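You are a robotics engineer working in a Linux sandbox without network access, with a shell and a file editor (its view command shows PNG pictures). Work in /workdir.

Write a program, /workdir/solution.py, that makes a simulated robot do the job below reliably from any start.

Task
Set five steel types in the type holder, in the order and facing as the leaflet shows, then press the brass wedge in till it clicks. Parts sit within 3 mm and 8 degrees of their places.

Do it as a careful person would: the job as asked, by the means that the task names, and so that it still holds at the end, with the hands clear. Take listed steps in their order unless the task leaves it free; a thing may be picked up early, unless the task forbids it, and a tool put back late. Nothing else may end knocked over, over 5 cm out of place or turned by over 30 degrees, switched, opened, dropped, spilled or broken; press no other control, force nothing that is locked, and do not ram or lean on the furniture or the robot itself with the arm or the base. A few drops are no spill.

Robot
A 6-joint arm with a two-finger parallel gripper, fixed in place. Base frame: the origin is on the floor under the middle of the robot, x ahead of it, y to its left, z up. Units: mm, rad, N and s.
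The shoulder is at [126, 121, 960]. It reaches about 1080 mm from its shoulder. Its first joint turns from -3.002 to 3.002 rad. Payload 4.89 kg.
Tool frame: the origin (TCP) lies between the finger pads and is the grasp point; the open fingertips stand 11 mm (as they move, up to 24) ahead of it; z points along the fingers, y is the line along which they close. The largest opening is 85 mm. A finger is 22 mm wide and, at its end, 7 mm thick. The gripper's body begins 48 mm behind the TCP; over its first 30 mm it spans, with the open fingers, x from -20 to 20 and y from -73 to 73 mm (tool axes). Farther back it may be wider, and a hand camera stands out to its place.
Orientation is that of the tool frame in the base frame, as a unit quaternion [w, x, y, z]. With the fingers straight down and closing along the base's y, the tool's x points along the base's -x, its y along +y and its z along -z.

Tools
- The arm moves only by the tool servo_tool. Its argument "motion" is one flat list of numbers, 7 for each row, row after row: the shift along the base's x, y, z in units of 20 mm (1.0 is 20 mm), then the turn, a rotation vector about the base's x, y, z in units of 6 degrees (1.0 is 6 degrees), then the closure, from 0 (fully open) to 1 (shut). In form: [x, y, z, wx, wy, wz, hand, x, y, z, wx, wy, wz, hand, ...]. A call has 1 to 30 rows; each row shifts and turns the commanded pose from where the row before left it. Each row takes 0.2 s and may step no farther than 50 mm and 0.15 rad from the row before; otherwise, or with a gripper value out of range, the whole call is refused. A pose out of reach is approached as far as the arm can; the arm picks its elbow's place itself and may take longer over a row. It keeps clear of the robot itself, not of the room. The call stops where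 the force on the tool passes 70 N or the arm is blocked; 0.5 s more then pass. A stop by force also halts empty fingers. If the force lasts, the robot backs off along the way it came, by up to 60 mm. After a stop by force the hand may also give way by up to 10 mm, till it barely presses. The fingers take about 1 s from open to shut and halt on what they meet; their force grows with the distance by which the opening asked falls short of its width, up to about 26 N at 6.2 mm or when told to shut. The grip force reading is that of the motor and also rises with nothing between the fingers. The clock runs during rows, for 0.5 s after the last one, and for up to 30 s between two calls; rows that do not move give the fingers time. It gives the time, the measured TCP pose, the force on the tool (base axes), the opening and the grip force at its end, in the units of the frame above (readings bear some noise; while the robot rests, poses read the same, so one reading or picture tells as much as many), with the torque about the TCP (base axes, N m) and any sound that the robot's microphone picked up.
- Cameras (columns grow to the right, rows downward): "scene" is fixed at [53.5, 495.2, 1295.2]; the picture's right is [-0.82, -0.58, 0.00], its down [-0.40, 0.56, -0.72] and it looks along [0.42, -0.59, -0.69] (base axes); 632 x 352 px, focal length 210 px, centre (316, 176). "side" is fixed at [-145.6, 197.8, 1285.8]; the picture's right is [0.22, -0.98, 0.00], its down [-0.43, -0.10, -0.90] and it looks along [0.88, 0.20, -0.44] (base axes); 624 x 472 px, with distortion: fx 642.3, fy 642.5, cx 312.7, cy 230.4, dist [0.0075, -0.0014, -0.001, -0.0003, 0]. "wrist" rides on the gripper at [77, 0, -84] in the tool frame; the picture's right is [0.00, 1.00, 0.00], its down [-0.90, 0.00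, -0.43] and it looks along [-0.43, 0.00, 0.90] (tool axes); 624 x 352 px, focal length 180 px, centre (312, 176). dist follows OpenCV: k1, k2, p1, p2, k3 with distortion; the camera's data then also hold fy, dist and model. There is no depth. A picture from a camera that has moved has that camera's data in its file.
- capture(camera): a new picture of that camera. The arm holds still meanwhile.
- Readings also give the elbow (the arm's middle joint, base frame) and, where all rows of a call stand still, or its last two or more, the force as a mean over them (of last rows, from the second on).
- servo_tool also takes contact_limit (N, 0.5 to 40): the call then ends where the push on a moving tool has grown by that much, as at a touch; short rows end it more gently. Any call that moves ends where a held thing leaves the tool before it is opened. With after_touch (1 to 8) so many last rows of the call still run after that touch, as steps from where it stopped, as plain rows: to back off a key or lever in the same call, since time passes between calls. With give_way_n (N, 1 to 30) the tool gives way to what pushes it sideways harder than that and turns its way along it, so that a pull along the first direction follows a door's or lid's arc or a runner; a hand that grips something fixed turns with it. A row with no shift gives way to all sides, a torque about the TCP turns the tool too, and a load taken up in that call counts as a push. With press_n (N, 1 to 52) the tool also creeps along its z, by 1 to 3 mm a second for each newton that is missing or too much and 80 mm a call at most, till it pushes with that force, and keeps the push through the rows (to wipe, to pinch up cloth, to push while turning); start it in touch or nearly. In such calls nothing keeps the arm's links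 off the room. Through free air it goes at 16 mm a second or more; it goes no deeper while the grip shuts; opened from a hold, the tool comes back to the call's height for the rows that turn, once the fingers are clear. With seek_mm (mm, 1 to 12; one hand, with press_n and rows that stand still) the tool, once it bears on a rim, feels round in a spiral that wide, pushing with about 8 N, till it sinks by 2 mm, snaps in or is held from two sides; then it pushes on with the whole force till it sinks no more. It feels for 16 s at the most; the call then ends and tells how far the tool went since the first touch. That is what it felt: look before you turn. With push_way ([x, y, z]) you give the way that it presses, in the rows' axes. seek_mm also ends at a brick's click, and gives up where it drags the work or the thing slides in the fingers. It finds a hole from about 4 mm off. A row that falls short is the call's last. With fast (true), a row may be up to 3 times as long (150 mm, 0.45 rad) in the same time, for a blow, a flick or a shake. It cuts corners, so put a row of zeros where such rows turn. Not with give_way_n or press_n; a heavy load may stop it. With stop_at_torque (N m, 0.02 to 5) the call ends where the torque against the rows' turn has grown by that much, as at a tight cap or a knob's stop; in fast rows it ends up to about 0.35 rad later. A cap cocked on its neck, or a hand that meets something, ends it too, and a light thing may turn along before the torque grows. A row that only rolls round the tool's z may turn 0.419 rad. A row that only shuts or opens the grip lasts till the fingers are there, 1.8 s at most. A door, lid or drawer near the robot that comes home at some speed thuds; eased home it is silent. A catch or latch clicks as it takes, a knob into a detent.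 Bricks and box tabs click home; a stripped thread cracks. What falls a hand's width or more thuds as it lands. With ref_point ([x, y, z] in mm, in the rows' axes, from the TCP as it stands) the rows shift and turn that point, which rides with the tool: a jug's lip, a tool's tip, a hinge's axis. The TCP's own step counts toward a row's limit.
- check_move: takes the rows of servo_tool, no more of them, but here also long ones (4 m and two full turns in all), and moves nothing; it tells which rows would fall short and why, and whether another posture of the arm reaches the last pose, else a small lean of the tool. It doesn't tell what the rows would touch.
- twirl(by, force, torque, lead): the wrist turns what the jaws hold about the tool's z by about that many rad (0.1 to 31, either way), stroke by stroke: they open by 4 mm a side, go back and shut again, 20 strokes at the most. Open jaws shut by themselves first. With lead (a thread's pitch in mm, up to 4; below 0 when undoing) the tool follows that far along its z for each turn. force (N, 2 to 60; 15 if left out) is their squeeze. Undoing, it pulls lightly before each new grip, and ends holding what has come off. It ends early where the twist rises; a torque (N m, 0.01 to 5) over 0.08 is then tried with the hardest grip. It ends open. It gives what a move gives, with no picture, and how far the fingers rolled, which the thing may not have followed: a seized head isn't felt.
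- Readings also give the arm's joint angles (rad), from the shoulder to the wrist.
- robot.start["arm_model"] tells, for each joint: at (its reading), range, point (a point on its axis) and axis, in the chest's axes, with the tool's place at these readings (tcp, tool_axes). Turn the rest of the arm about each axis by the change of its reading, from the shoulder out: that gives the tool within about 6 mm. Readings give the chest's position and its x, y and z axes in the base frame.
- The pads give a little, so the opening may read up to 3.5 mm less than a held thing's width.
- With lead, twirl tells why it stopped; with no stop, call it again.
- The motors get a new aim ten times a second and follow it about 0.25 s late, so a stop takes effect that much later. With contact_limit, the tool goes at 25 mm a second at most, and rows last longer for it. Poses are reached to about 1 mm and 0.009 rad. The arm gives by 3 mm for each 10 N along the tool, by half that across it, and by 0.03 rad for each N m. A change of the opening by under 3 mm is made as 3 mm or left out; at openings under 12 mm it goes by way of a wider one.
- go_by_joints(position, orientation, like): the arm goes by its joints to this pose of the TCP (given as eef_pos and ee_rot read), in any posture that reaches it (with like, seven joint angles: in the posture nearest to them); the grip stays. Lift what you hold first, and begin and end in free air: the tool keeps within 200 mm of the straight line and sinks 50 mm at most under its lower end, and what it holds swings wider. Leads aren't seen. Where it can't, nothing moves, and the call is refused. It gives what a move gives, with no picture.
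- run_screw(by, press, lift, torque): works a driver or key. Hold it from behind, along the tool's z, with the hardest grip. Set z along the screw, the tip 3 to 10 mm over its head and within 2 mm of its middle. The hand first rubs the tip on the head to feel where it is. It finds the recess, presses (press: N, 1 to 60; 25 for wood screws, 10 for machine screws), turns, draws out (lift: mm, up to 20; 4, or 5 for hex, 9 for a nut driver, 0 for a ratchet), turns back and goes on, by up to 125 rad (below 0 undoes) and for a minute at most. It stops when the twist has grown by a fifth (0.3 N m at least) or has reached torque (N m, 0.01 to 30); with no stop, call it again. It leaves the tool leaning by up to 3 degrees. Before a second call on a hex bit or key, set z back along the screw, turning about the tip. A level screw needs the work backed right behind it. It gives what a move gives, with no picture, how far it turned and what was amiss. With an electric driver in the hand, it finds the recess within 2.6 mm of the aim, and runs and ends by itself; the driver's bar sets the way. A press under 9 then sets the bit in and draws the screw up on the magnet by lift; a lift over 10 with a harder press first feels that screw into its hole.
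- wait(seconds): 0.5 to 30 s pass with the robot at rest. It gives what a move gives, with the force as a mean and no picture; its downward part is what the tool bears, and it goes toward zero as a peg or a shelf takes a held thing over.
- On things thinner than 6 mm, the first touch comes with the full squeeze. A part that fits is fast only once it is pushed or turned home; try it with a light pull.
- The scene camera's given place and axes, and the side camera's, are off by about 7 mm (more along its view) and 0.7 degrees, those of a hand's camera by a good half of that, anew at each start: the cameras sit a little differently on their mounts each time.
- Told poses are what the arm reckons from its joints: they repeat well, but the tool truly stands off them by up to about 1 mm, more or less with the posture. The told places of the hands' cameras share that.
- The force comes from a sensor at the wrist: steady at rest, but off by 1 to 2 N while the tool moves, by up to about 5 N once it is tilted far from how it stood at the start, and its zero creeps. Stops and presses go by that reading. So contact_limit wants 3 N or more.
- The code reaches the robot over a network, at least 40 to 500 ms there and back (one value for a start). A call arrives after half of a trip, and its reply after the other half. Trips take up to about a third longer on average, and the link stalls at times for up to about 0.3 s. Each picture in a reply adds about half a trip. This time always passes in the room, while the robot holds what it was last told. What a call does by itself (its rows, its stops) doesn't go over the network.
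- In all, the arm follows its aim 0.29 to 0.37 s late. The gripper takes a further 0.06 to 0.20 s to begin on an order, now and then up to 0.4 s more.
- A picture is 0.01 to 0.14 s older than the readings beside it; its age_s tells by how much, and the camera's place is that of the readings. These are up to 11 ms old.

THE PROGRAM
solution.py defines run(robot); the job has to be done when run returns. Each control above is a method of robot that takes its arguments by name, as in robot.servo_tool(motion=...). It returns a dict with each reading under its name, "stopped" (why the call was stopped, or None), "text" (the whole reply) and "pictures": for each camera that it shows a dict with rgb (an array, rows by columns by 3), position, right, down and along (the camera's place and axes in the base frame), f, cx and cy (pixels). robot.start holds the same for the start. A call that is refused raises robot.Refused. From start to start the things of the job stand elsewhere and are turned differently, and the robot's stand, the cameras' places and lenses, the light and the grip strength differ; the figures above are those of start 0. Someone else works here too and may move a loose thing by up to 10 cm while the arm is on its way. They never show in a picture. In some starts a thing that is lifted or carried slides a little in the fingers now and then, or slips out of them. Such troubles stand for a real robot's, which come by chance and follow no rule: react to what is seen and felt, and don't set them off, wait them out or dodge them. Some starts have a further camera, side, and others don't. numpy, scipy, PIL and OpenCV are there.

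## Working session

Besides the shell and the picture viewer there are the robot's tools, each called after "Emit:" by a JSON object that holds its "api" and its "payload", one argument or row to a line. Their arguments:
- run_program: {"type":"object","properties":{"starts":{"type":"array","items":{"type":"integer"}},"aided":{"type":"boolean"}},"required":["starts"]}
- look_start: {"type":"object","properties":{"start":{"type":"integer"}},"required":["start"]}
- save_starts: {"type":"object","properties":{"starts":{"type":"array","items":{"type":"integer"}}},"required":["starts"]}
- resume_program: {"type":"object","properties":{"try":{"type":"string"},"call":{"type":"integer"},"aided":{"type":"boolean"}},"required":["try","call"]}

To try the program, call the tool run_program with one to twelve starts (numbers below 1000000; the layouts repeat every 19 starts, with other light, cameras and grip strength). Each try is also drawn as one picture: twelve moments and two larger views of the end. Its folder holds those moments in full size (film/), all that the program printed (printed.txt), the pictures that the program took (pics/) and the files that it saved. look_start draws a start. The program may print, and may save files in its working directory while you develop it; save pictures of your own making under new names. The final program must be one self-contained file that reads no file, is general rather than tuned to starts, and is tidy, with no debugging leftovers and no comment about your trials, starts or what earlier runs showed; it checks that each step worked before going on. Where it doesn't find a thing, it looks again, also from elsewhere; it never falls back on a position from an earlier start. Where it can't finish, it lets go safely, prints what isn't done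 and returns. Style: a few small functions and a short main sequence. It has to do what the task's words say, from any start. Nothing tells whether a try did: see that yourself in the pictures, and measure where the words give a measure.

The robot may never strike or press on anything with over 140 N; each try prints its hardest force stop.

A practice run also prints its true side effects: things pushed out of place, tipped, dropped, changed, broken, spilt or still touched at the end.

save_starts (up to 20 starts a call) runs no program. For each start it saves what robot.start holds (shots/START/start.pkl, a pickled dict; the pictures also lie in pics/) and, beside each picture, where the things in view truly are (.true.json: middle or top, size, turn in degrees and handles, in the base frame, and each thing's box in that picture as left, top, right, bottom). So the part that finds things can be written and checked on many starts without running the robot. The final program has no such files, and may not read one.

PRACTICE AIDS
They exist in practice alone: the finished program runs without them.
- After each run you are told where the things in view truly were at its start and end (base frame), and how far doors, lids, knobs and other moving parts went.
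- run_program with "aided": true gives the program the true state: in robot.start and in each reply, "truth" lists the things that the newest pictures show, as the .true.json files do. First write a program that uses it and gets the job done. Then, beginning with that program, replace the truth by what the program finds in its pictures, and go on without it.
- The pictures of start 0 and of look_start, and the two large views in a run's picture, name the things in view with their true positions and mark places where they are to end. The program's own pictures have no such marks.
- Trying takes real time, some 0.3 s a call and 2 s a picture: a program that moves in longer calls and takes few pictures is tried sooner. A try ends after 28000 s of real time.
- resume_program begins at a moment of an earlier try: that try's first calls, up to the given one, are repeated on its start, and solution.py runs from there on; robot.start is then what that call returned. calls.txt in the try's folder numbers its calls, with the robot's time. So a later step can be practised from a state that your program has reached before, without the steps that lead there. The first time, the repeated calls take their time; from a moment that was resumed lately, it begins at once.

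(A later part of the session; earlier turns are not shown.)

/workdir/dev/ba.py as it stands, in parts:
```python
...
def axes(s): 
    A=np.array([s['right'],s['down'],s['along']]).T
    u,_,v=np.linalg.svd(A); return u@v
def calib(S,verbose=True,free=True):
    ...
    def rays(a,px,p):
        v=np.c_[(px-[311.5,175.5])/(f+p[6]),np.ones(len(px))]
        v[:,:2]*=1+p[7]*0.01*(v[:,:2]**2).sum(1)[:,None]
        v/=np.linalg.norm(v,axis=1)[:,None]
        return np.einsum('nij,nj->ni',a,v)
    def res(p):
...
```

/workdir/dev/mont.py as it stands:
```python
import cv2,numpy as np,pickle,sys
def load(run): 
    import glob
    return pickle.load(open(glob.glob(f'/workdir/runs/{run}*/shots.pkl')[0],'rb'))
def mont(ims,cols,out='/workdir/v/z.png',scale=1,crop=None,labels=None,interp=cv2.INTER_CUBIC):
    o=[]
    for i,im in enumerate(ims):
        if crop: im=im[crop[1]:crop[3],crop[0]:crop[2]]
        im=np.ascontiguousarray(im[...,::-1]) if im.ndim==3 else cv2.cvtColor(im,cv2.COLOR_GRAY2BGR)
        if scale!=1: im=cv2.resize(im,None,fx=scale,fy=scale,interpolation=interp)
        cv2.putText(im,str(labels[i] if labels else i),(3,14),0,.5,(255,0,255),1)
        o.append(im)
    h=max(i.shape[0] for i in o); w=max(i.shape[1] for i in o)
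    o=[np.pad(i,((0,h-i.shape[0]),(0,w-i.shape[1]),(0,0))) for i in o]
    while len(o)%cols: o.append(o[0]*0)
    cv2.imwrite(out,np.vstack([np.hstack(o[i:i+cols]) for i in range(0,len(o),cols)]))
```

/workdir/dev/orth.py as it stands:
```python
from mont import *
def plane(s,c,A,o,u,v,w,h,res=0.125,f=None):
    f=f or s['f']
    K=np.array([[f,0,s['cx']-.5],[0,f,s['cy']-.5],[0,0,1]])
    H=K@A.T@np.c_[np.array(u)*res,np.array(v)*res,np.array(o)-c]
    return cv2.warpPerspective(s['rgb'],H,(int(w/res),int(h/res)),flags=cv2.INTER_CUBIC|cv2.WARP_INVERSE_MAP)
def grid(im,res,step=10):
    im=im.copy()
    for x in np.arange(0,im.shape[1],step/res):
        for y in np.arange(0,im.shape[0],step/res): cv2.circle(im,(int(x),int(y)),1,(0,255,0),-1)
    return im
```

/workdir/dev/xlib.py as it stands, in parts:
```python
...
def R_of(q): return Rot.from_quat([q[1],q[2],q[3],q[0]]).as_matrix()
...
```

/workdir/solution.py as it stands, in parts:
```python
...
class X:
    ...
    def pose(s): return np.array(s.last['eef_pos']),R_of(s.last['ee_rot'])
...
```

```bash
cd /workdir; cut -c1-190 runs/006_start16/printed.txt | sed 's/stopped in row \([0-9]*\).*/STOP \1/' | head -75; cd dev; python3 -c "
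from orth import *
S=load('006')
mont([S[i]['rgb'] for i in [0,2,3,6,7,10,14,15,18]],3,scale=2.2,crop=(172,110,452,340),labels=[0,2,3,6,7,10,14,15,18])"
```

```text
move [560 400 900] err [-0.2  0.6 -0.3] [0.11 0.   0.11] F [-0.9, 0.1, 0.3] w 85.3 0.0 t 3.4 None []
  raw [559.7, 400.6, 899.8] [0.0, -0.001, 1.0, 0.001] [-0.9, 0.2, 0.4] [-0.94, 0.16, 0.38] [-0.03, -0.14, -0.01] 85.3 0.0 4.5 None {}
  raw [559.7, 400.6, 899.7] [0.0, -0.001, 1.0, 0.001] [-1.0, 0.3, 0.4] [-0.94, 0.16, 0.42] [-0.04, -0.14, -0.02] 85.3 0.0 5.6 None {}
  raw [559.7, 400.6, 899.7] [0.0, -0.001, 1.0, 0.001] [-0.8, 0.3, 0.3] None [-0.05, -0.11, -0.02] 85.3 0.0 6.7 None {}
  raw [559.7, 400.6, 899.7] [0.0, -0.001, 1.0, 0.001] [-1.0, 0.2, 0.4] None [-0.04, -0.14, -0.02] 85.3 0.1 7.7 None {}
  raw [560.2, 401.3, 899.7] [0.0, -0.001, 1.0, 0.001] [-0.4, 0.6, 0.0] None [-0.09, -0.05, -0.01] 85.3 0.1 8.8 None {}
  raw [560.2, 401.2, 899.7] [0.0, -0.001, 1.0, 0.001] [-0.4, 0.5, 0.1] None [-0.08, -0.05, -0.01] 85.3 0.2 9.9 None {}
  raw [560.1, 401.2, 899.7] [0.0, -0.001, 1.0, 0.001] [-0.4, 0.6, 0.1] None [-0.1, -0.06, -0.01] 85.3 0.1 10.9 None {}
  raw [559.7, 402.8, 899.9] [0.0, -0.001, 1.0, 0.001] [-0.5, 0.4, 0.1] None [-0.07, -0.07, -0.01] 85.3 0.0 12.0 None {}
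  raw [559.7, 402.7, 899.9] [0.0, -0.001, 1.0, 0.001] [-0.7, 0.3, -0.2] None [-0.04, -0.09, -0.01] 85.3 0.0 13.1 None {}
  raw [559.7, 402.7, 899.9] [0.0, -0.001, 1.0, 0.001] [-0.6, 0.5, 0.0] None [-0.08, -0.08, -0.01] 85.3 0.1 14.2 None {}
  raw [559.7, 402.7, 899.9] [0.0, -0.001, 1.0, 0.001] [-0.7, 0.3, 0.0] None [-0.05, -0.1, -0.01] 85.3 0.0 15.3 None {}
  raw [559.7, 402.8, 899.9] [0.0, -0.005, 1.0, 0.001] [-0.2, 0.3, -0.5] None [-0.05, -0.03, 0.0] 85.3 0.0 16.4 None {}
  raw [559.7, 402.8, 899.9] [0.0, -0.005, 1.0, 0.001] [-0.3, 0.3, -0.5] None [-0.04, -0.04, 0.0] 85.3 0.1 17.4 None {}
  raw [559.4, 412.4, 899.8] [0.0, -0.004, 1.0, 0.001] [-0.7, -0.2, -0.2] None [0.05, -0.09, -0.01] 85.3 0.1 18.5 None {}
  raw [559.9, 422.5, 900.1] [0.0, -0.005, 1.0, 0.001] [-0.4, 0.0, 0.3] None [0.01, -0.06, -0.01] 85.3 0.1 19.6 None {}
  raw [560.0, 432.7, 899.7] [-0.001, -0.005, 1.0, 0.001] [-0.3, -0.1, 0.1] None [0.02, -0.04, 0.0] 85.3 0.0 20.7 None {}
move [560.  432.7 880. ] err [-0.4 -0.1 -0.5] [ 0.   -0.11 -0.  ] F [-0.5, 0.7, 0.0] w 85.3 0.0 t 22.2 None []
move [696.8 392.5 880. ] err [-0.27  0.05  0.4 ] [-0.    0.26  0.41] F [-0.6, 0.5, -0.3] w 33.9 0.1 t 25.0 None []
move [696.8 392.5 826.4] err [0.03 0.35 0.5 ] [0. 0. 0.] F [-0.1, 0.4, -0.3] w 33.9 0.0 t 26.7 None []
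move [696.8 392.5 796.4] err [-0.27 -0.25 -0.5 ] [0. 0. 0.] F [0.1, 0.0, 0.2] w 33.9 0.1 t 28.8 None []
  raw [696.6, 392.3, 796.1] [-0.002, 0.435, 0.9, -0.001] [0.4, 0.1, 0.2] [0.3, 0.12, 0.2] [0.02, 0.03, 0.0] 13.9 29.9 30.5 None {}
  raw [696.6, 392.2, 796.1] [-0.002, 0.435, 0.9, -0.001] [0.4, 0.1, 0.2] [0.39, 0.18, 0.31] [0.01, 0.05, 0.0] 13.9 29.8 31.7 None {}
move [696.8 392.5 886.4] err [-0.27 -0.25  0.3 ] [0. 0. 0.] F [-0.2, 0.1, -1.1] w 13.9 30.1 t 34.1 None []
move [603. 503. 880.] err [-0.3 -0.2 -0.1] [ 0.11  0.   -0.34] F [-0.4, 0.0, -0.3] w 13.9 30.0 t 37.2 None []
move [603.  503.  843.4] err [ 0.   0.  -0.6] [0. 0. 0.] F [-0.3, 0.1, -0.7] w 13.9 29.4 t 38.9 None []
  raw [603.3, 503.4, 816.3] [0.0, 0.003, 1.0, 0.001] [0.2, 0.5, 0.5] None [-0.04, 0.01, 0.01] 13.9 30.0 41.5 STOP 8
  raw [603.3, 503.3, 816.3] [0.0, 0.003, 1.0, 0.001] [0.2, 0.3, 0.3] [0.02, 0.43, 0.27] [-0.03, 0.01, 0.0] 13.9 29.6 42.7 None {}
  raw [603.4, 503.5, 817.3] [0.0, 0.003, 1.0, 0.001] [-0.1, 0.4, -0.4] [-0.14, 0.32, -0.38] [-0.05, 0.0, 0.0] 13.9 30.3 44.2 None {}
  raw [599.2, 503.0, 817.4] [0.003, 0.002, 1.0, 0.001] [0.7, 0.1, -0.3] None [0.01, -0.02, 0.0] 13.9 30.1 46.5 STOP 8
  raw [599.2, 503.0, 817.3] [0.003, 0.002, 1.0, 0.001] [0.2, 0.0, -0.5] [0.49, 0.02, -0.34] [0.02, -0.03, 0.0] 13.9 30.4 47.8 None {}
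  raw [599.2, 503.0, 817.3] [0.003, 0.002, 1.0, 0.001] [0.1, 0.0, 0.4] [0.08, -0.01, 0.05] [0.01, 0.04, 0.0] 26.4 0.0 49.3 None {}
move [599.2 503.  847.3] err [-0.1  0.1  0. ] [0. 0. 0.] F [0.0, 0.4, -0.5] w 26.4 0.0 t 51.2 None []
[('white steel type', [594.0, 503.0, 784.0], 0.0, 0)]
move [599.1 503.1 880. ] err [ 0.  -0.1  0.5] [0. 0. 0.] F [-0.3, 0.2, -0.2] w 26.4 0.1 t 53.2 None []
move [510.1 593.6 880. ] err [-0.16  0.    0.8 ] [-0.66 -0.09 -0.18] F [0.1, 0.2, -0.1] w 34.5 0.0 t 56.7 None []
move [510.1 593.6 826.4] err [ 0.24  0.   -0.4 ] [0. 0. 0.] F [-0.1, 0.2, 0.4] w 34.5 0.0 t 58.4 None []
move [510.1 593.6 796.4] err [ 0.04 -0.2  -0.2 ] [0. 0. 0.] F [0.0, 0.3, -0.2] w 34.5 0.0 t 60.2 None []
  raw [510.1, 593.4, 796.3] [-0.003, -0.628, 0.778, -0.005] [0.1, 0.1, -0.1] [0.02, 0.16, -0.06] [0.0, 0.02, 0.0] 13.9 30.4 61.9 None {}
  raw [510.1, 593.4, 796.3] [-0.003, -0.628, 0.778, -0.005] [0.0, 0.2, -0.2] [0.06, 0.16, -0.03] [-0.01, 0.0, 0.0] 13.9 30.1 63.2 None {}
move [510.1 593.6 886.4] err [-0.26 -0.6   0.  ] [0. 0. 0.] F [0.1, -0.1, -1.0] w 13.9 29.6 t 65.6 None []
move [617. 503. 880.] err [ 0.4  1.  -0.9] [-0.46  0.23  0.  ] F [-0.1, 0.3, -0.8] w 13.9 29.6 t 70.1 None []
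move [617.  503.  843.4] err [ 0.1 -0.2  0.2] [-0.   -0.   -0.11] F [0.2, 0.0, -1.1] w 13.9 29.5 t 71.8 None []
  raw [616.9, 503.2, 816.5] [0.0, 1.0, -0.001, -0.002] [0.1, 0.9, 1.0] None [0.0, -0.01, -0.01] 13.9 30.1 74.4 STOP 8
  raw [616.9, 503.3, 816.5] [0.0, 1.0, -0.001, -0.002] [0.3, 0.2, 0.3] [0.35, 0.56, 0.73] [0.01, 0.0, -0.01] 13.9 29.8 75.6 None {}
  raw [617.2, 503.6, 817.8] [0.001, 1.0, 0.003, -0.004] [-0.6, 1.5, -1.0] [-0.24, 1.74, -1.25] [0.1, -0.05, -0.02] 13.9 28.8 77.1 None {}
  raw [614.2, 503.6, 817.5] [0.002, 1.0, 0.003, -0.003] [1.1, 1.3, -0.4] None [-0.02, 0.0, -0.02] 13.9 30.3 79.0 STOP 6
  raw [614.2, 503.6, 817.4] [0.002, 1.0, 0.003, -0.003] [1.0, 0.8, -0.4] [1.17, 0.92, -0.39] [0.01, -0.04, -0.02] 13.9 30.0 80.3 None {}
  raw [613.8, 502.5, 817.2] [0.002, 1.0, 0.003, -0.003] [0.0, 0.2, -0.5] [0.44, 0.49, -0.37] [-0.03, 0.01, -0.01] 26.4 0.0 81.8 None {}
move [613.8 502.5 847.2] err [-0.1 -0.1  0.5] [0. 0. 0.] F [0.2, 0.6, -0.6] w 26.4 0.1 t 83.7 None []
[('blue steel type', [608.0, 503.0, 784.0], 0.0, 0)]
move [613.7 502.4 880. ] err [-0.1  0.2  0.1] [0. 0. 0.] F [-0.1, -0.3, -0.3] w 26.4 0.1 t 85.7 None []
move [604. 587. 880.] err [0.33 0.66 0.2 ] [-0.12  0.19  0.01] F [0.0, 0.1, -0.3] w 34.5 0.0 t 90.2 None []
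move [604.  587.  826.4] err [ 0.23  0.16 -0.5 ] [0.  0.  0.1] F [0.5, 0.4, 0.3] w 34.5 0.1 t 91.8 None []
move [604.  587.  796.4] err [-0.07 -0.74  0.  ] [0. 0. 0.] F [0.4, -0.3, -0.1] w 34.5 0.1 t 93.8 None []
  raw [603.9, 586.4, 796.5] [-0.002, -0.531, 0.848, 0.0] [0.2, 0.0, 0.1] [0.34, -0.19, 0.04] [0.01, 0.08, 0.0] 13.9 29.3 95.5 None {}
  raw [603.9, 586.4, 796.5] [-0.002, -0.531, 0.848, 0.0] [0.3, -0.3, 0.1] [0.34, -0.16, 0.08] [0.04, 0.08, 0.01] 13.9 29.7 96.8 None {}
move [604.  587.  886.4] err [-0.07  0.66  0.5 ] [ 0.12 -0.19 -0.  ] F [-0.2, 0.3, -0.6] w 13.9 29.9 t 99.0 None []
move [631. 503. 880.] err [-0.2 -0.6 -0.4] [-0.11 -0.23 -0.23] F [-0.1, 0.3, -0.7] w 13.9 29.9 t 102.4 None []
move [631.  503.  843.4] err [ 0.2  0.2 -0.2] [0.   0.11 0.11] F [0.2, 0.1, -0.7] w 13.9 29.7 t 104.1 None []
  raw [631.3, 503.1, 816.7] [0.001, 0.001, 1.0, -0.001] [-0.3, 0.8, 0.6] None [-0.08, -0.04, -0.01] 13.9 29.4 106.7 STOP 8
  raw [631.3, 503.1, 816.7] [0.001, 0.001, 1.0, -0.001] [-0.2, 0.6, 0.1] [-0.07, 0.8, 0.3] [-0.07, -0.01, -0.02] 13.9 30.1 107.9 None {}
  raw [631.3, 503.1, 817.8] [0.001, 0.001, 1.0, -0.001] [-0.4, 0.8, -0.6] [-0.22, 0.84, -0.7] [-0.1, -0.04, -0.01] 13.9 29.3 109.4 None {}
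  raw [625.9, 503.2, 818.6] [0.003, 0.001, 1.0, 0.0] [1.2, 0.2, -0.4] None [0.0, 0.06, -0.02] 13.9 29.8 111.9 STOP 8
  raw [626.1, 503.3, 818.4] [0.0, 0.001, 1.0, 0.002] [1.2, 0.1, -1.1] [0.86, 0.15, -0.42] [-0.03, 0.05, -0.01] 13.9 29.9 113.2 None {}
  raw [626.1, 503.3, 818.4] [0.0, 0.001, 1.0, 0.002] [0.3, 0.5, -0.2] [0.44, 0.2, -0.25] [-0.06, 0.07, -0.02] 26.4 0.1 114.4 None {}
move [626.1 503.3 848.4] err [-0.3 -0.2  0. ] [0. 0. 0.] F [0.2, 0.0, -0.3] w 26.4 0.0 t 116.3 None []
[('green steel type', [622.0, 503.0, 784.0], -1.0, 0)]
move [625.8 503.1 880. ] err [ 0.1  0.2 -0.2] [0. 0. 0.] F [-0.1, -0.1, -0.3] w 26.4 0.0 t 118.3 None []
move [743.5 627.8 880. ] err [-11.8  -12.03  -0.8 ] [-0.03 -0.25 -3.47] F [0.2, 0.0, -0.3] w 34.5 0.1 t 120.5 None []
move [743.5 627.8 826.4] err [-7.1  -7.33 26.1 ] [ 0.32 -0.26 -0.14] F [0.2, 0.1, 0.0] w 34.5 0.1 t 121.8 None []
move [743.5 627.8 796.4] err [-1.2  -1.23 -0.3 ] [ 0.25 -0.04  0.  ] F [0.0, -0.4, -0.1] w 34.5 0.1 t 124.4 None []
  raw [742.3, 626.7, 796.2] [0.006, -0.304, 0.953, 0.003] [-0.2, -0.3, 0.1] [-0.07, -0.4, 0.1] [0.04, -0.02, -0.01] 13.9 29.9 126.0 None {}
  raw [742.3, 626.7, 796.2] [0.006, -0.304, 0.953, 0.003] [-0.1, -0.4, 0.1] [-0.15, -0.42, 0.16] [0.06, 0.0, 0.0] 13.9 30.2 127.4 None {}
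move [743.5 627.8 886.4] err [ -1.4   -1.33 -79.4 ] [ 0.03 -0.11  0.14] F [-0.2, 0.6, -0.9] w 13.9 29.9 t 128.9 None []
```

View /workdir/v/z.png

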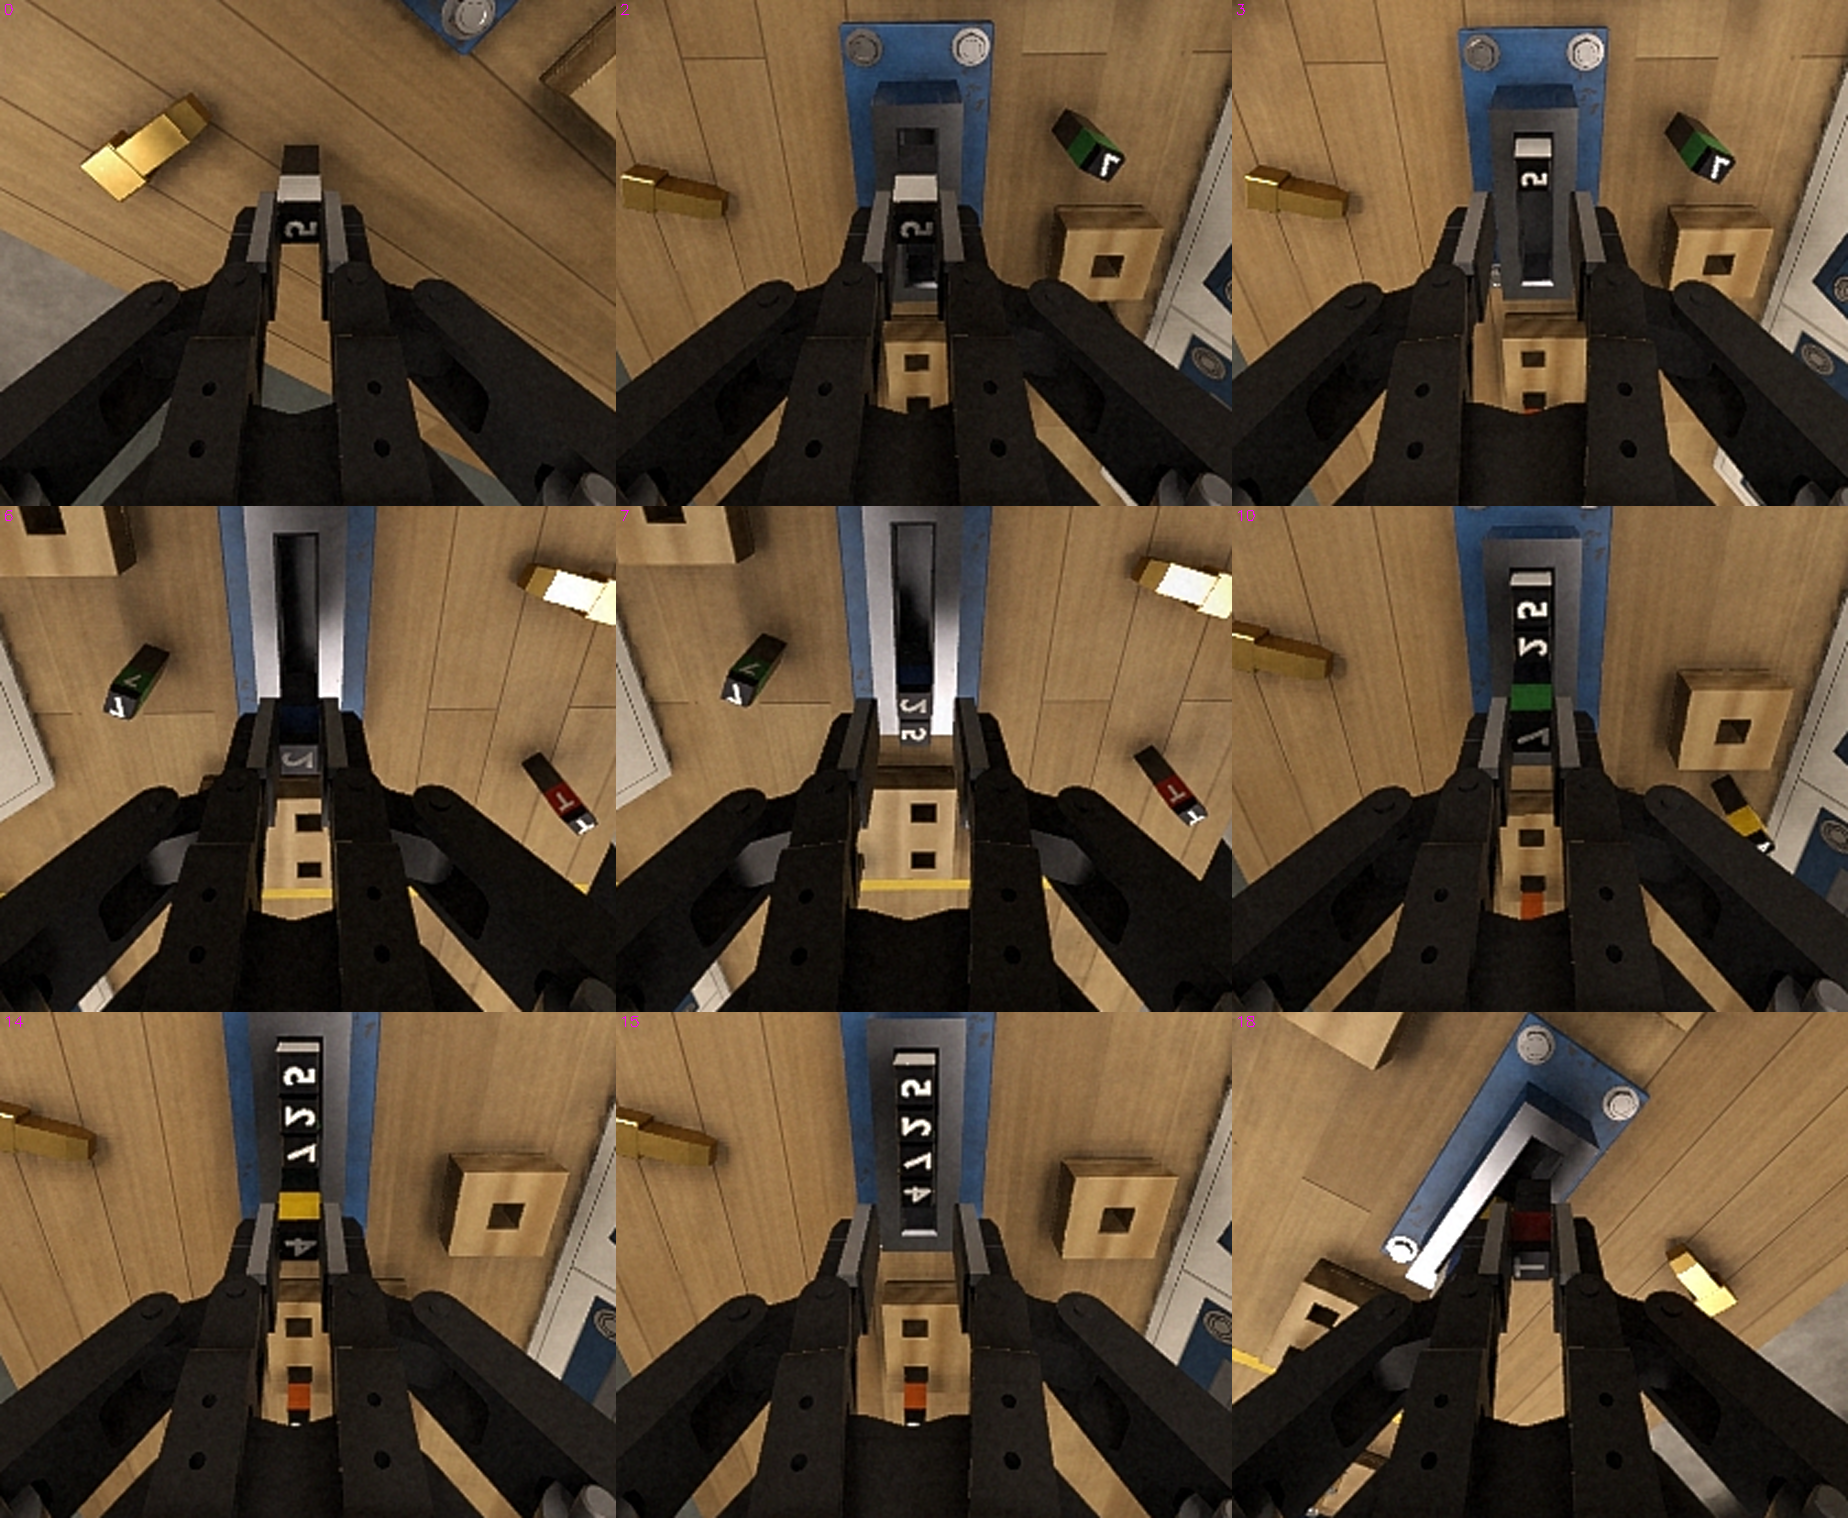

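```bash
cd /workdir/dev; cat > p1_geom.py <<'E'
"""Sets five steel types in the type holder and presses the brass wedge home."""
import itertools

import cv2
import numpy as np
from scipy.spatial.transform import Rotation


class Trouble(Exception):
    """A step did not work."""


# ---------------------------------------------------------------- poses and boxes

def shift(x=0., y=0., z=0.):
    x, y, z = np.broadcast_arrays(x, y, z)
    T = np.zeros(x.shape + (4, 4)) + np.eye(4)
    T[..., :3, 3] = np.stack([x, y, z], -1)
    return T


def turn(axis, degrees):
    i, j = {"x": (1, 2), "y": (2, 0), "z": (0, 1)}[axis]
    a = np.radians(degrees)
    T = np.zeros(np.shape(a) + (4, 4)) + np.eye(4)
    T[..., i, i] = T[..., j, j] = np.cos(a)
    T[..., j, i], T[..., i, j] = np.sin(a), -np.sin(a)
    return T


def twist(six):
    """The pose with this shift (mm) and rotation vector (degrees)."""
    T = shift(*six[:3])
    T[:3, :3] = Rotation.from_rotvec(six[3:], degrees=True).as_matrix()
    return T


def difference(A, B):
    """Shift and rotation vector (degrees) from pose A to pose B, in base axes."""
    spin = Rotation.from_matrix(B[:3, :3] @ A[:3, :3].T).as_rotvec(degrees=True)
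    return np.r_[B[:3, 3] - A[:3, 3], spin]


def nudged(T, six):
    """Pose T shifted, and turned about its own origin, in base axes."""
    N = twist(six) @ shift(*-T[:3, 3]) @ T
    N[:3, 3] += T[:3, 3]
    return N


def inverse(T):
    N = np.zeros_like(T) + np.eye(4)
    N[..., :3, :3] = np.swapaxes(T[..., :3, :3], -1, -2)
    N[..., :3, 3:] = -N[..., :3, :3] @ T[..., :3, 3:]
    return N


def apply(T, points):
    return np.asarray(points, float) @ np.swapaxes(T[..., :3, :3], -1, -2) + T[..., None, :3, 3]


def unit(v):
    return v / np.maximum(np.linalg.norm(v, axis=-1, keepdims=True), 1e-9)


def bearing(v):
    return np.degrees(np.arctan2(v[1], v[0]))


def box(frame, x, y, z):
    """A box with these spans in a frame, as its pose and half sizes."""
    spans = np.array([x, y, z], float)
    return frame @ shift(*spans.mean(1)), np.abs(spans[:, 1] - spans[:, 0]) / 2


def separation(A, a, B, b):
    """Gap along the best separating axis between boxes (A, a) and (B, b), pair by pair."""
    M = inverse(A) @ B
    R, t = M[:, :3, :3], M[:, :3, 3]
    S = np.abs(R)
    u, v = [1, 2, 0], [2, 0, 1]
    own = np.abs(t) - a - np.einsum("nij,nj->ni", S, b)
    other = np.abs(np.einsum("nij,ni->nj", R, t)) - b - np.einsum("nij,ni->nj", S, a)
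    cross = (np.abs(t[:, v, None] * R[:, u] - t[:, u, None] * R[:, v])
             - a[:, u, None] * S[:, v] - a[:, v, None] * S[:, u]
             - b[:, None, u] * S[:, :, v] - b[:, None, v] * S[:, :, u])
    cross = np.where(S < .999, cross / np.sqrt(np.maximum(1 - R ** 2, 1e-6)), -np.inf)
    return np.max([own.max(1), other.max(1), cross.max((1, 2))], axis=0)


def clearance(moving, fixed, enough=20.):
    """For each of n poses of the moving boxes, their least gap to the fixed ones."""
    A, a = np.stack([m[0] for m in moving], 1), np.array([m[1] for m in moving])
    B, b = np.array([f[0] for f in fixed]), np.array([f[1] for f in fixed])
    local = np.abs(apply(inverse(B), A[..., :3, 3].reshape(-1, 3))) - b[:, None]
    near = local.max(2).reshape(len(B), len(A), -1) < np.linalg.norm(a, axis=1) + enough
    k, n, m = np.nonzero(near)
    least = np.full(len(A), enough)
    if len(n):
        np.minimum.at(least, n, separation(A[n, m], a[m], B[k], b[k]))
    return least


# ---------------------------------------------------------------- the arm's build

SHOULDER = np.array([60., 0., 960.])
UPPER_ARM, FOREARM, SIDE_STEP, WRIST, HAND = 425., 392., 134., 100., 242.1
JOINT_RANGE = np.array([[-166, 166], [-90, 108], [16, 160], [-62, 268], [22, 158], [-171, 171]])
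DOWN = turn("y", 180)
CAMERA = shift(77, 0, -84) @ turn("y", -25.5) @ turn("z", 90)
UP = np.array([0., 0., 1.])


def links(q):
    """Frames of the forearm, the wrist and the tool at joint angles q (degrees)."""
    q = np.moveaxis(q, -1, 0)
    fore = (shift(*SHOULDER) @ turn("z", q[0]) @ turn("y", q[1])
            @ shift(0, SIDE_STEP, UPPER_ARM) @ turn("y", q[2]) @ shift(z=FOREARM))
    wrist = fore @ turn("y", -q[3]) @ shift(WRIST)
    return fore, wrist, wrist @ turn("x", 90 - q[4]) @ shift(z=-HAND) @ turn("z", -q[5]) @ DOWN


def joints(T):
    """Joint angles for tool poses T with the elbow up; the arm is stretched where T is too far."""
    z = T[..., :3, 2]
    w = T[..., :3, 3] - HAND * z - SHOULDER
    out = np.sqrt(np.maximum(w[..., 0] ** 2 + w[..., 1] ** 2 - SIDE_STEP ** 2, 1.))
    q1 = np.arctan2(w[..., 1], w[..., 0]) - np.arctan2(SIDE_STEP, out)
    c, s = np.cos(q1), np.sin(q1)
    lean = np.arctan2(-c * z[..., 0] - s * z[..., 1], -z[..., 2])
    q5 = np.arccos(np.clip(c * z[..., 1] - s * z[..., 0], -1, 1))
    r, h = out - WRIST * np.cos(lean), w[..., 2] + WRIST * np.sin(lean)
    q3 = np.arccos(np.clip((r * r + h * h - UPPER_ARM ** 2 - FOREARM ** 2)
                           / (2 * UPPER_ARM * FOREARM), -1, 1))
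    q2 = np.arctan2(r, h) - np.arctan2(FOREARM * np.sin(q3), UPPER_ARM + FOREARM * np.cos(q3))
    q = np.degrees(np.stack([q1, q2, q3, q2 + q3 - lean, q5, 0 * q1], -1))
    rest = inverse(links(q)[2]) @ T
    q[..., 5] = np.degrees(np.arctan2(rest[..., 1, 0], rest[..., 0, 0]))
    return q


def fingertip(opening):
    """How far the fingertips stand ahead of the TCP."""
    return np.sqrt(57.5 ** 2 - (opening / 2 - 5.7) ** 2) - 33.


def finger_boxes(T, opening):
    tip, y = fingertip(opening), opening / 2
    return [box(T, (-x, x), (side * inner, side * outer), z) for side in (-1, 1)
            for x, inner, outer, z in [(11, y, y + 7.5, (tip - 38, tip)),
                                       (8, y + 7, y + 14, (tip - 38, tip - 2)),
                                       (14, y + 2, y + 32, (tip - 58, tip - 36)),
                                       (20, y, max(y + 32, 63), (-92, tip - 52))]]


def robot_boxes(q, opening):
    """The boxes of hand and wrist at joint angles q, with margins on all but the fingers."""
    fore, wrist, T = links(q)
    return finger_boxes(T, opening) + [
        box(T, (-23, 23), (-42, 42), (-80, -45)),
        box(T, (-41, 41), (-41, 41), (-300, -72)),
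        box(T, (-58, -35), (-18, 18), (-122, -74)),
        box(T, (35, 80), (-8, 8), (-118, -84)),
        box(T @ CAMERA, (-19, 19), (-19, 19), (-32, 6)),
        box(wrist, (-170, 50), (-50, 50), (-50, 50)),
        box(wrist, (-150, -50), (-195, -40), (-50, 50)),
        box(fore, (-55, 55), (-182, -72), (-FOREARM, 0))]


def room(T, opening, obstacles, load=None):
    """Clearance of the robot, and of a box held in the tool frame, at poses T; below 0 if barred."""
    q = joints(T)
    fine = np.all((q > JOINT_RANGE[:, 0]) & (q < JOINT_RANGE[:, 1]), axis=-1)
    free = np.full(len(T), -99.)
    if fine.any():
        held = [(T[fine] @ load[0], load[1])] if load else []
        free[fine] = clearance(robot_boxes(q[fine], opening) + held, obstacles)
    return free


def line(A, B, step=10.):
    """Poses along the straight way from A to B, without A."""
    d = difference(A, B)
    n = int(max(np.linalg.norm(d[:3]) / step, np.linalg.norm(d[3:]) / 6)) + 1
    return np.array([nudged(A, d * (i + 1) / n) for i in range(n)])


def swing(A, B):
    """Poses along the way that turns all joints evenly from A to B, without A."""
    q = np.linspace(joints(A), joints(B), 200)
    T = links(q)[2]
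    moved = np.linalg.norm(np.diff(T[:, :3, 3], axis=0), axis=1)
    turned = np.degrees(Rotation.from_matrix(T[1:, :3, :3] @ inverse(T[:-1])[:, :3, :3]).magnitude())
    rows = np.r_[0, np.cumsum(np.maximum(moved / 35, turned / 7.5))]
    at = np.interp(np.linspace(0, rows[-1], int(rows[-1]) + 2)[1:], rows, np.linspace(0, 1, 200))
    return links(q[0] + at[:, None] * (q[-1] - q[0]))[2]
E
cat > /tmp/t.py <<'E'
import sys; sys.path.insert(0,'/workdir/dev')
from p1_geom import *
from mont import *
from xlib import R_of
print(CAMERA.round(3))
S=load('005'); ims=[]
def corners(b): return apply(b[0],np.array(list(itertools.product([-1,1],repeat=3)))*b[1])
for i,j in [(27,28),(29,30),(33,34),(35,36)]:
    s=S[i]; T=np.eye(4); T[:3,:3]=R_of(s['ee_rot']); T[:3,3]=s['eef_pos']
    q=joints(T[None]); print(np.radians(q).round(3),s['joint angles'],abs(links(q)[2][0]-T).max())
    im=cv2.resize(s['rgb'],None,fx=2,fy=2); im=(255*(im/255)**.6).astype(np.uint8)
    A=np.array([s['right'],s['down'],s['along']])
    for b in robot_boxes(q,s['grip_width'])[:13]:
        P=(corners((b[0][0],b[1]))-s['position'])@A.T; uv=(P[:,:2]/P[:,2:]*s['f']+[s['cx'],s['cy']]+[0,0])*2
        cv2.polylines(im,[cv2.convexHull(uv.astype(np.int32))],True,(0,255,0),1)
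    ims.append(im[300:900,390:880])
mont(ims,4)
E
python3 /tmp/t.py
```

```text
[[  0.     -0.903  -0.431  77.   ]
 [  1.      0.      0.      0.   ]
 [  0.     -0.431   0.903 -84.   ]
 [  0.      0.      0.      1.   ]]
[[ 0.242  0.272  2.083  2.351  1.57  -1.91 ]] [0.243, 0.274, 0.0, 2.082, 2.351, 1.571, -1.909] 1.1368683772161603e-13
[[ 0.241  0.27   2.088  2.361  1.569 -0.346]] [0.241, 0.271, 0.0, 2.087, 2.358, 1.567, -0.346] 1.1368683772161603e-13
[[ 0.244  0.273  2.084  2.36   1.573 -0.337]] [0.244, 0.274, 0.0, 2.084, 2.36, 1.574, -0.335] 5.684341886080802e-14
[[ 0.245  0.271  2.088  2.362  1.573 -1.905]] [0.244, 0.271, 0.0, 2.087, 2.363, 1.574, -1.906] 3.3306690738754696e-16
```

View /workdir/v/z.png

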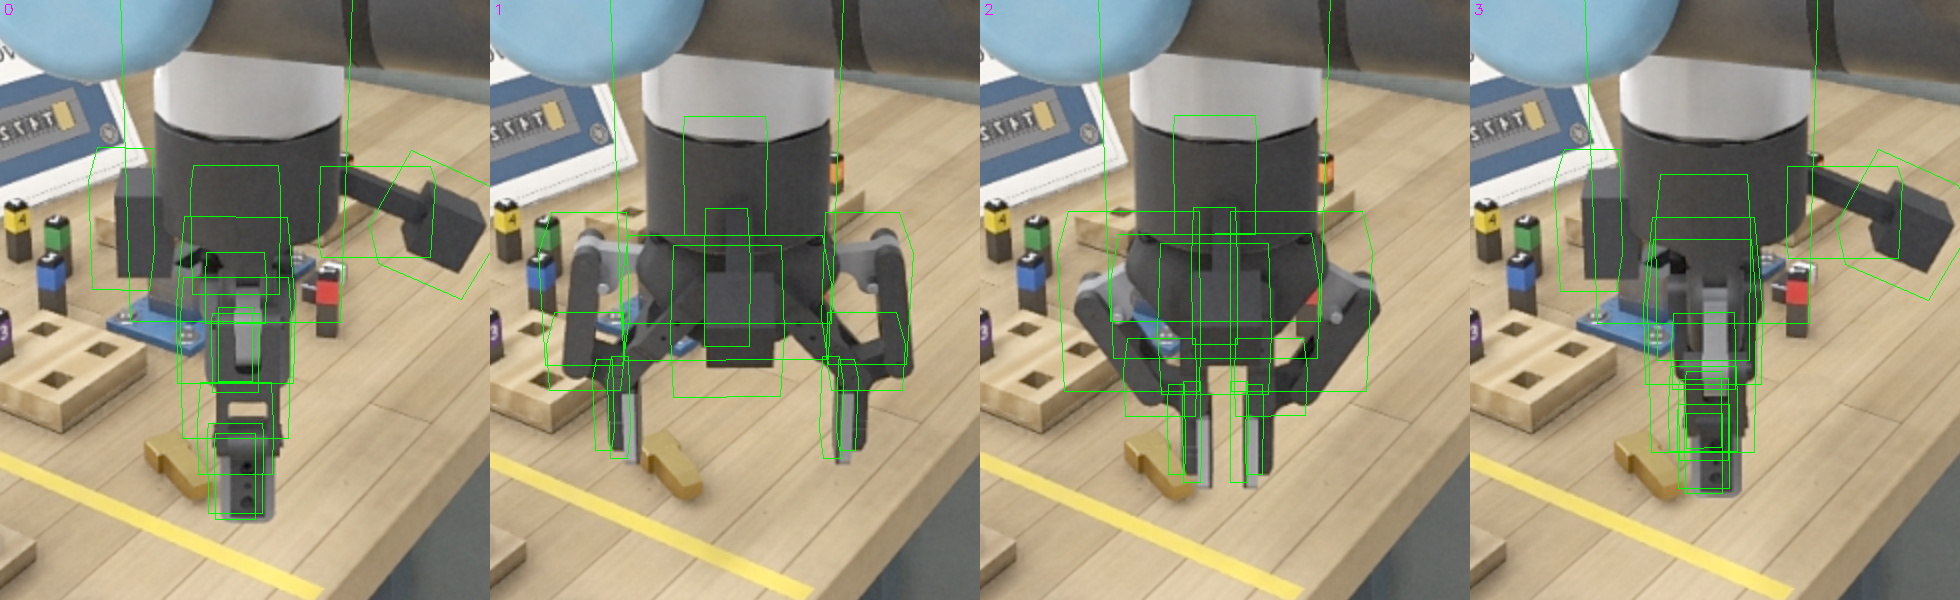

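```bash
cd /workdir/dev; cat > /tmp/t.py <<'E'
import sys; sys.path.insert(0,'/workdir/dev')
from orth import *
S=load('003');c,a,p=pickle.load(open('/workdir/dev/cal_003.pkl','rb')); f=S[0]['f']+p[6]
ims=[grid(plane(S[i],c[i],a[i],[680-450,453+400,740],[1,0,0],[0,-1,0],900,700,1,f),1,50) for i in [3,15]]
mont(ims,2)
print(c[0]); 
E
python3 /tmp/t.py
```

```text
[ 584.96401707  402.95054951 1035.12554681]
```

View /workdir/v/z.png

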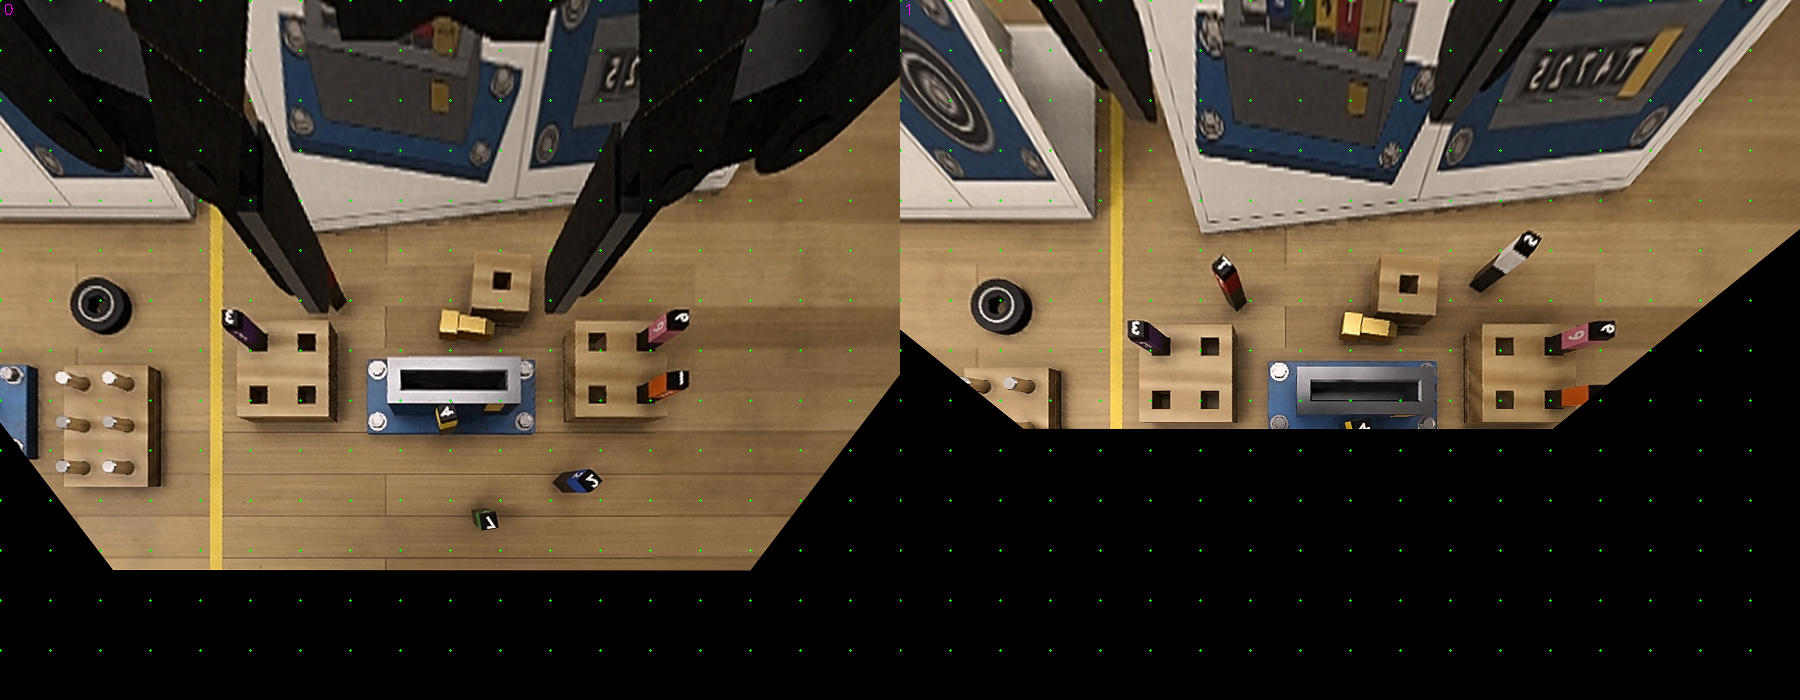

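```bash
cd /workdir/dev; cat > p2_arm.py <<'E'


# ---------------------------------------------------------------- moving

class Arm:
    """The robot, with the pose that it was last told and the one that it reads."""

    def __init__(self, robot):
        self.robot = robot
        self.opening = 85.
        self.mount = CAMERA
        self.heard = ""
        self.note(robot.start)
        self.aim = self.pose

    def note(self, reply):
        w, x, y, z = reply["ee_rot"]
        self.pose = shift(*reply["eef_pos"])
        self.pose[:3, :3] = Rotation.from_quat([x, y, z, w]).as_matrix()
        self.width = reply["grip_width"]
        self.force = np.array(reply.get("mean force") or reply["contact_force"])
        self.reply = reply

    def follow(self, poses, rest=1, **options):
        """Takes the tool through the poses. Returns why it was stopped, or None."""
        closure = float(np.clip((85.3 - self.opening) / 85.6, 0, 1)) if self.opening else 1.
        poses = list(poses) + [poses[-1]] * rest
        for first in range(0, len(poses), 30):
            way = [self.aim] + poses[first:first + 30]
            rows = [[*difference(A, B) / [20, 20, 20, 6, 6, 6], closure] for A, B in zip(way, way[1:])]
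            self.note(self.robot.servo_tool(motion=np.ravel(rows).tolist(), **options))
            miss = difference(way[-1], self.pose)
            if self.reply["stopped"] or np.abs(miss).max() > 3:
                self.aim = self.pose
                return self.reply["stopped"] or "fell short"
            self.aim = nudged(way[-1], .25 * miss)
        return None

    def grip(self, opening):
        self.opening = opening
        self.follow([self.aim], rest=0)

    def route(self, goal, obstacles, load=None, least=6.):
        """A free way to the goal: direct, or up, across and down."""
        start = self.aim
        ends = room(np.array([start, goal]), self.opening, obstacles, load)
        top = max(start[2, 3], goal[2, 3])
        for height in [None] + [top + h for h in (0, 30, 60, 100, 150)]:
            A, B = start.copy(), goal.copy()
            if height:
                A[2, 3] = B[2, 3] = height
            legs = [(A, line(start, A, 30)), (B, swing(A, B)), (goal, line(B, goal, 30))]
            way = [T for last, (end, leg) in zip([start, A, B], legs) if not np.allclose(last, end) for T in leg]
            fine = np.array([T for P, Q in zip([start] + way, way) for T in line(P, Q, 8)] + [goal])
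            if room(fine, self.opening, obstacles, load).min() >= min(least, ends.min() - .5):
                return way or [goal]
        return None

    def go(self, goal, obstacles, load=None):
        way = self.route(goal, obstacles, load)
        if way is None:
            raise Trouble("no free way for the arm")
        stop = self.follow(way, rest=2)
        if stop:
            raise Trouble("the arm was stopped: " + stop)
E
cat > x4.py <<'E'

import pickle
def viewpoints(target, heading, slope, distance):
    """Tool poses whose camera sees the target, those nearest to the wanted view first."""
    yaw, pitch, roll, ray = np.array(list(itertools.product(
        heading + np.arange(-180, 180, 20), range(-40, 41, 10), (-20, 0, 20), (-28, -14, 0)))).T
    T = turn("z", yaw) @ turn("y", -pitch) @ turn("x", roll) @ DOWN
    sight = (T @ CAMERA @ turn("x", -ray))[:, :3, 2]
    T[:, :3, 3] = target - distance * sight - (T @ CAMERA)[:, :3, 3]
    wanted = (turn("z", heading) @ turn("y", -slope) @ DOWN)[:3, 2]
    cost = np.degrees(np.arccos(np.clip(sight @ wanted, -1, 1)))
    cost += .15 * np.hypot(pitch, roll) + .1 * np.abs(yaw - heading) + .1 * np.abs(ray + 14)
    return T[np.argsort(cost)]

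def run(robot):
    arm=Arm(robot); shots=[]
    I=np.eye(4)
    obs=[box(I,(-3000,3000),(-3000,3000),(600,830))]
    def snap(tag):
        r=robot.capture(camera='wrist'); d=dict(r['pictures']['wrist']); d.update(tag=tag,truth=r['truth'],pose=arm.pose,grip_width=arm.width,eef_pos=arm.reply['eef_pos'],ee_rot=arm.reply['ee_rot']); shots.append(d); return r['truth']
    def look(target,heading,slope,dist,tag):
        T=viewpoints(target,heading,slope,dist); ok=room(T,arm.opening,obs)>10
        for G in T[ok][:10]:
            if arm.route(G,obs) is not None:
                arm.go(G,obs); return snap(tag)
        print('no view',tag)
    tr=robot.start['truth']
    job=lambda t: t['name'].split()[0] in ('white','blue','green','yellow','red') and 'type' in t['name'] or t['name']=='brass wedge'
    P=np.mean([t['centre'] for t in tr if job(t)],0); b=bearing(P)
    G=shift(*(unit(P[:2])*560),1060)@turn('z',b)@turn('y',-20)@DOWN
    up=arm.pose.copy(); up[2,3]=max(1060,up[2,3]); arm.go(up,obs); arm.go(G,obs); tr=snap('far')
    B=[t for t in tr if t['name']=='type block']; yaw=B[0]['yaw']; yaw=(yaw+5)//15*15
    c=np.mean([t['centre'] for t in B],0); assert len(B)==2
    H=shift(c[0],c[1],740)@turn('z',yaw)@shift(0,-20); print('holder',H[:2,3],yaw)
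    obs=[box(I,(-3000,3000),(-3000,3000),(600,790)),box(H@shift(-149,167)@turn('z',6)@turn('x',-27),(0,430),(0,200),(-100,310)),box(H@shift(0,180)@turn('x',-27),(-1200,-250),(0,200),(-100,310))]
    at=lambda x,y: apply(H,[[x,y,0]])[0]
    for x,y,h,s,d in [(-120,-100,90,25,270),(120,-100,90,25,270),(130,70,90,25,270),(-120,70,90,25,270),(0,0,180,25,230),(0,0,0,30,230),(0,0,-90,25,230)]:
        tr=look(at(x,y),yaw+h,s,d,'survey')
    seen={}
    for s in shots:
        for t in s['truth']:
            if job(t): seen[t['name']]=t
    for n,t in seen.items():
        p=np.array(t['centre'])+[0,0,0 if t['tilt'] else 12]; b=bearing(p)
        h=t['yaw']+45; h+=90*round((b-45-h)/90)
        for k in (0,90):
            look(p,h+k,35,120,n)
    pickle.dump(shots,open('shots.pkl','wb')); pickle.dump(H,open('H.pkl','wb'))
E
cat p1_geom.py p2_arm.py x4.py > ../solution.py
```

```text
(no output)
```

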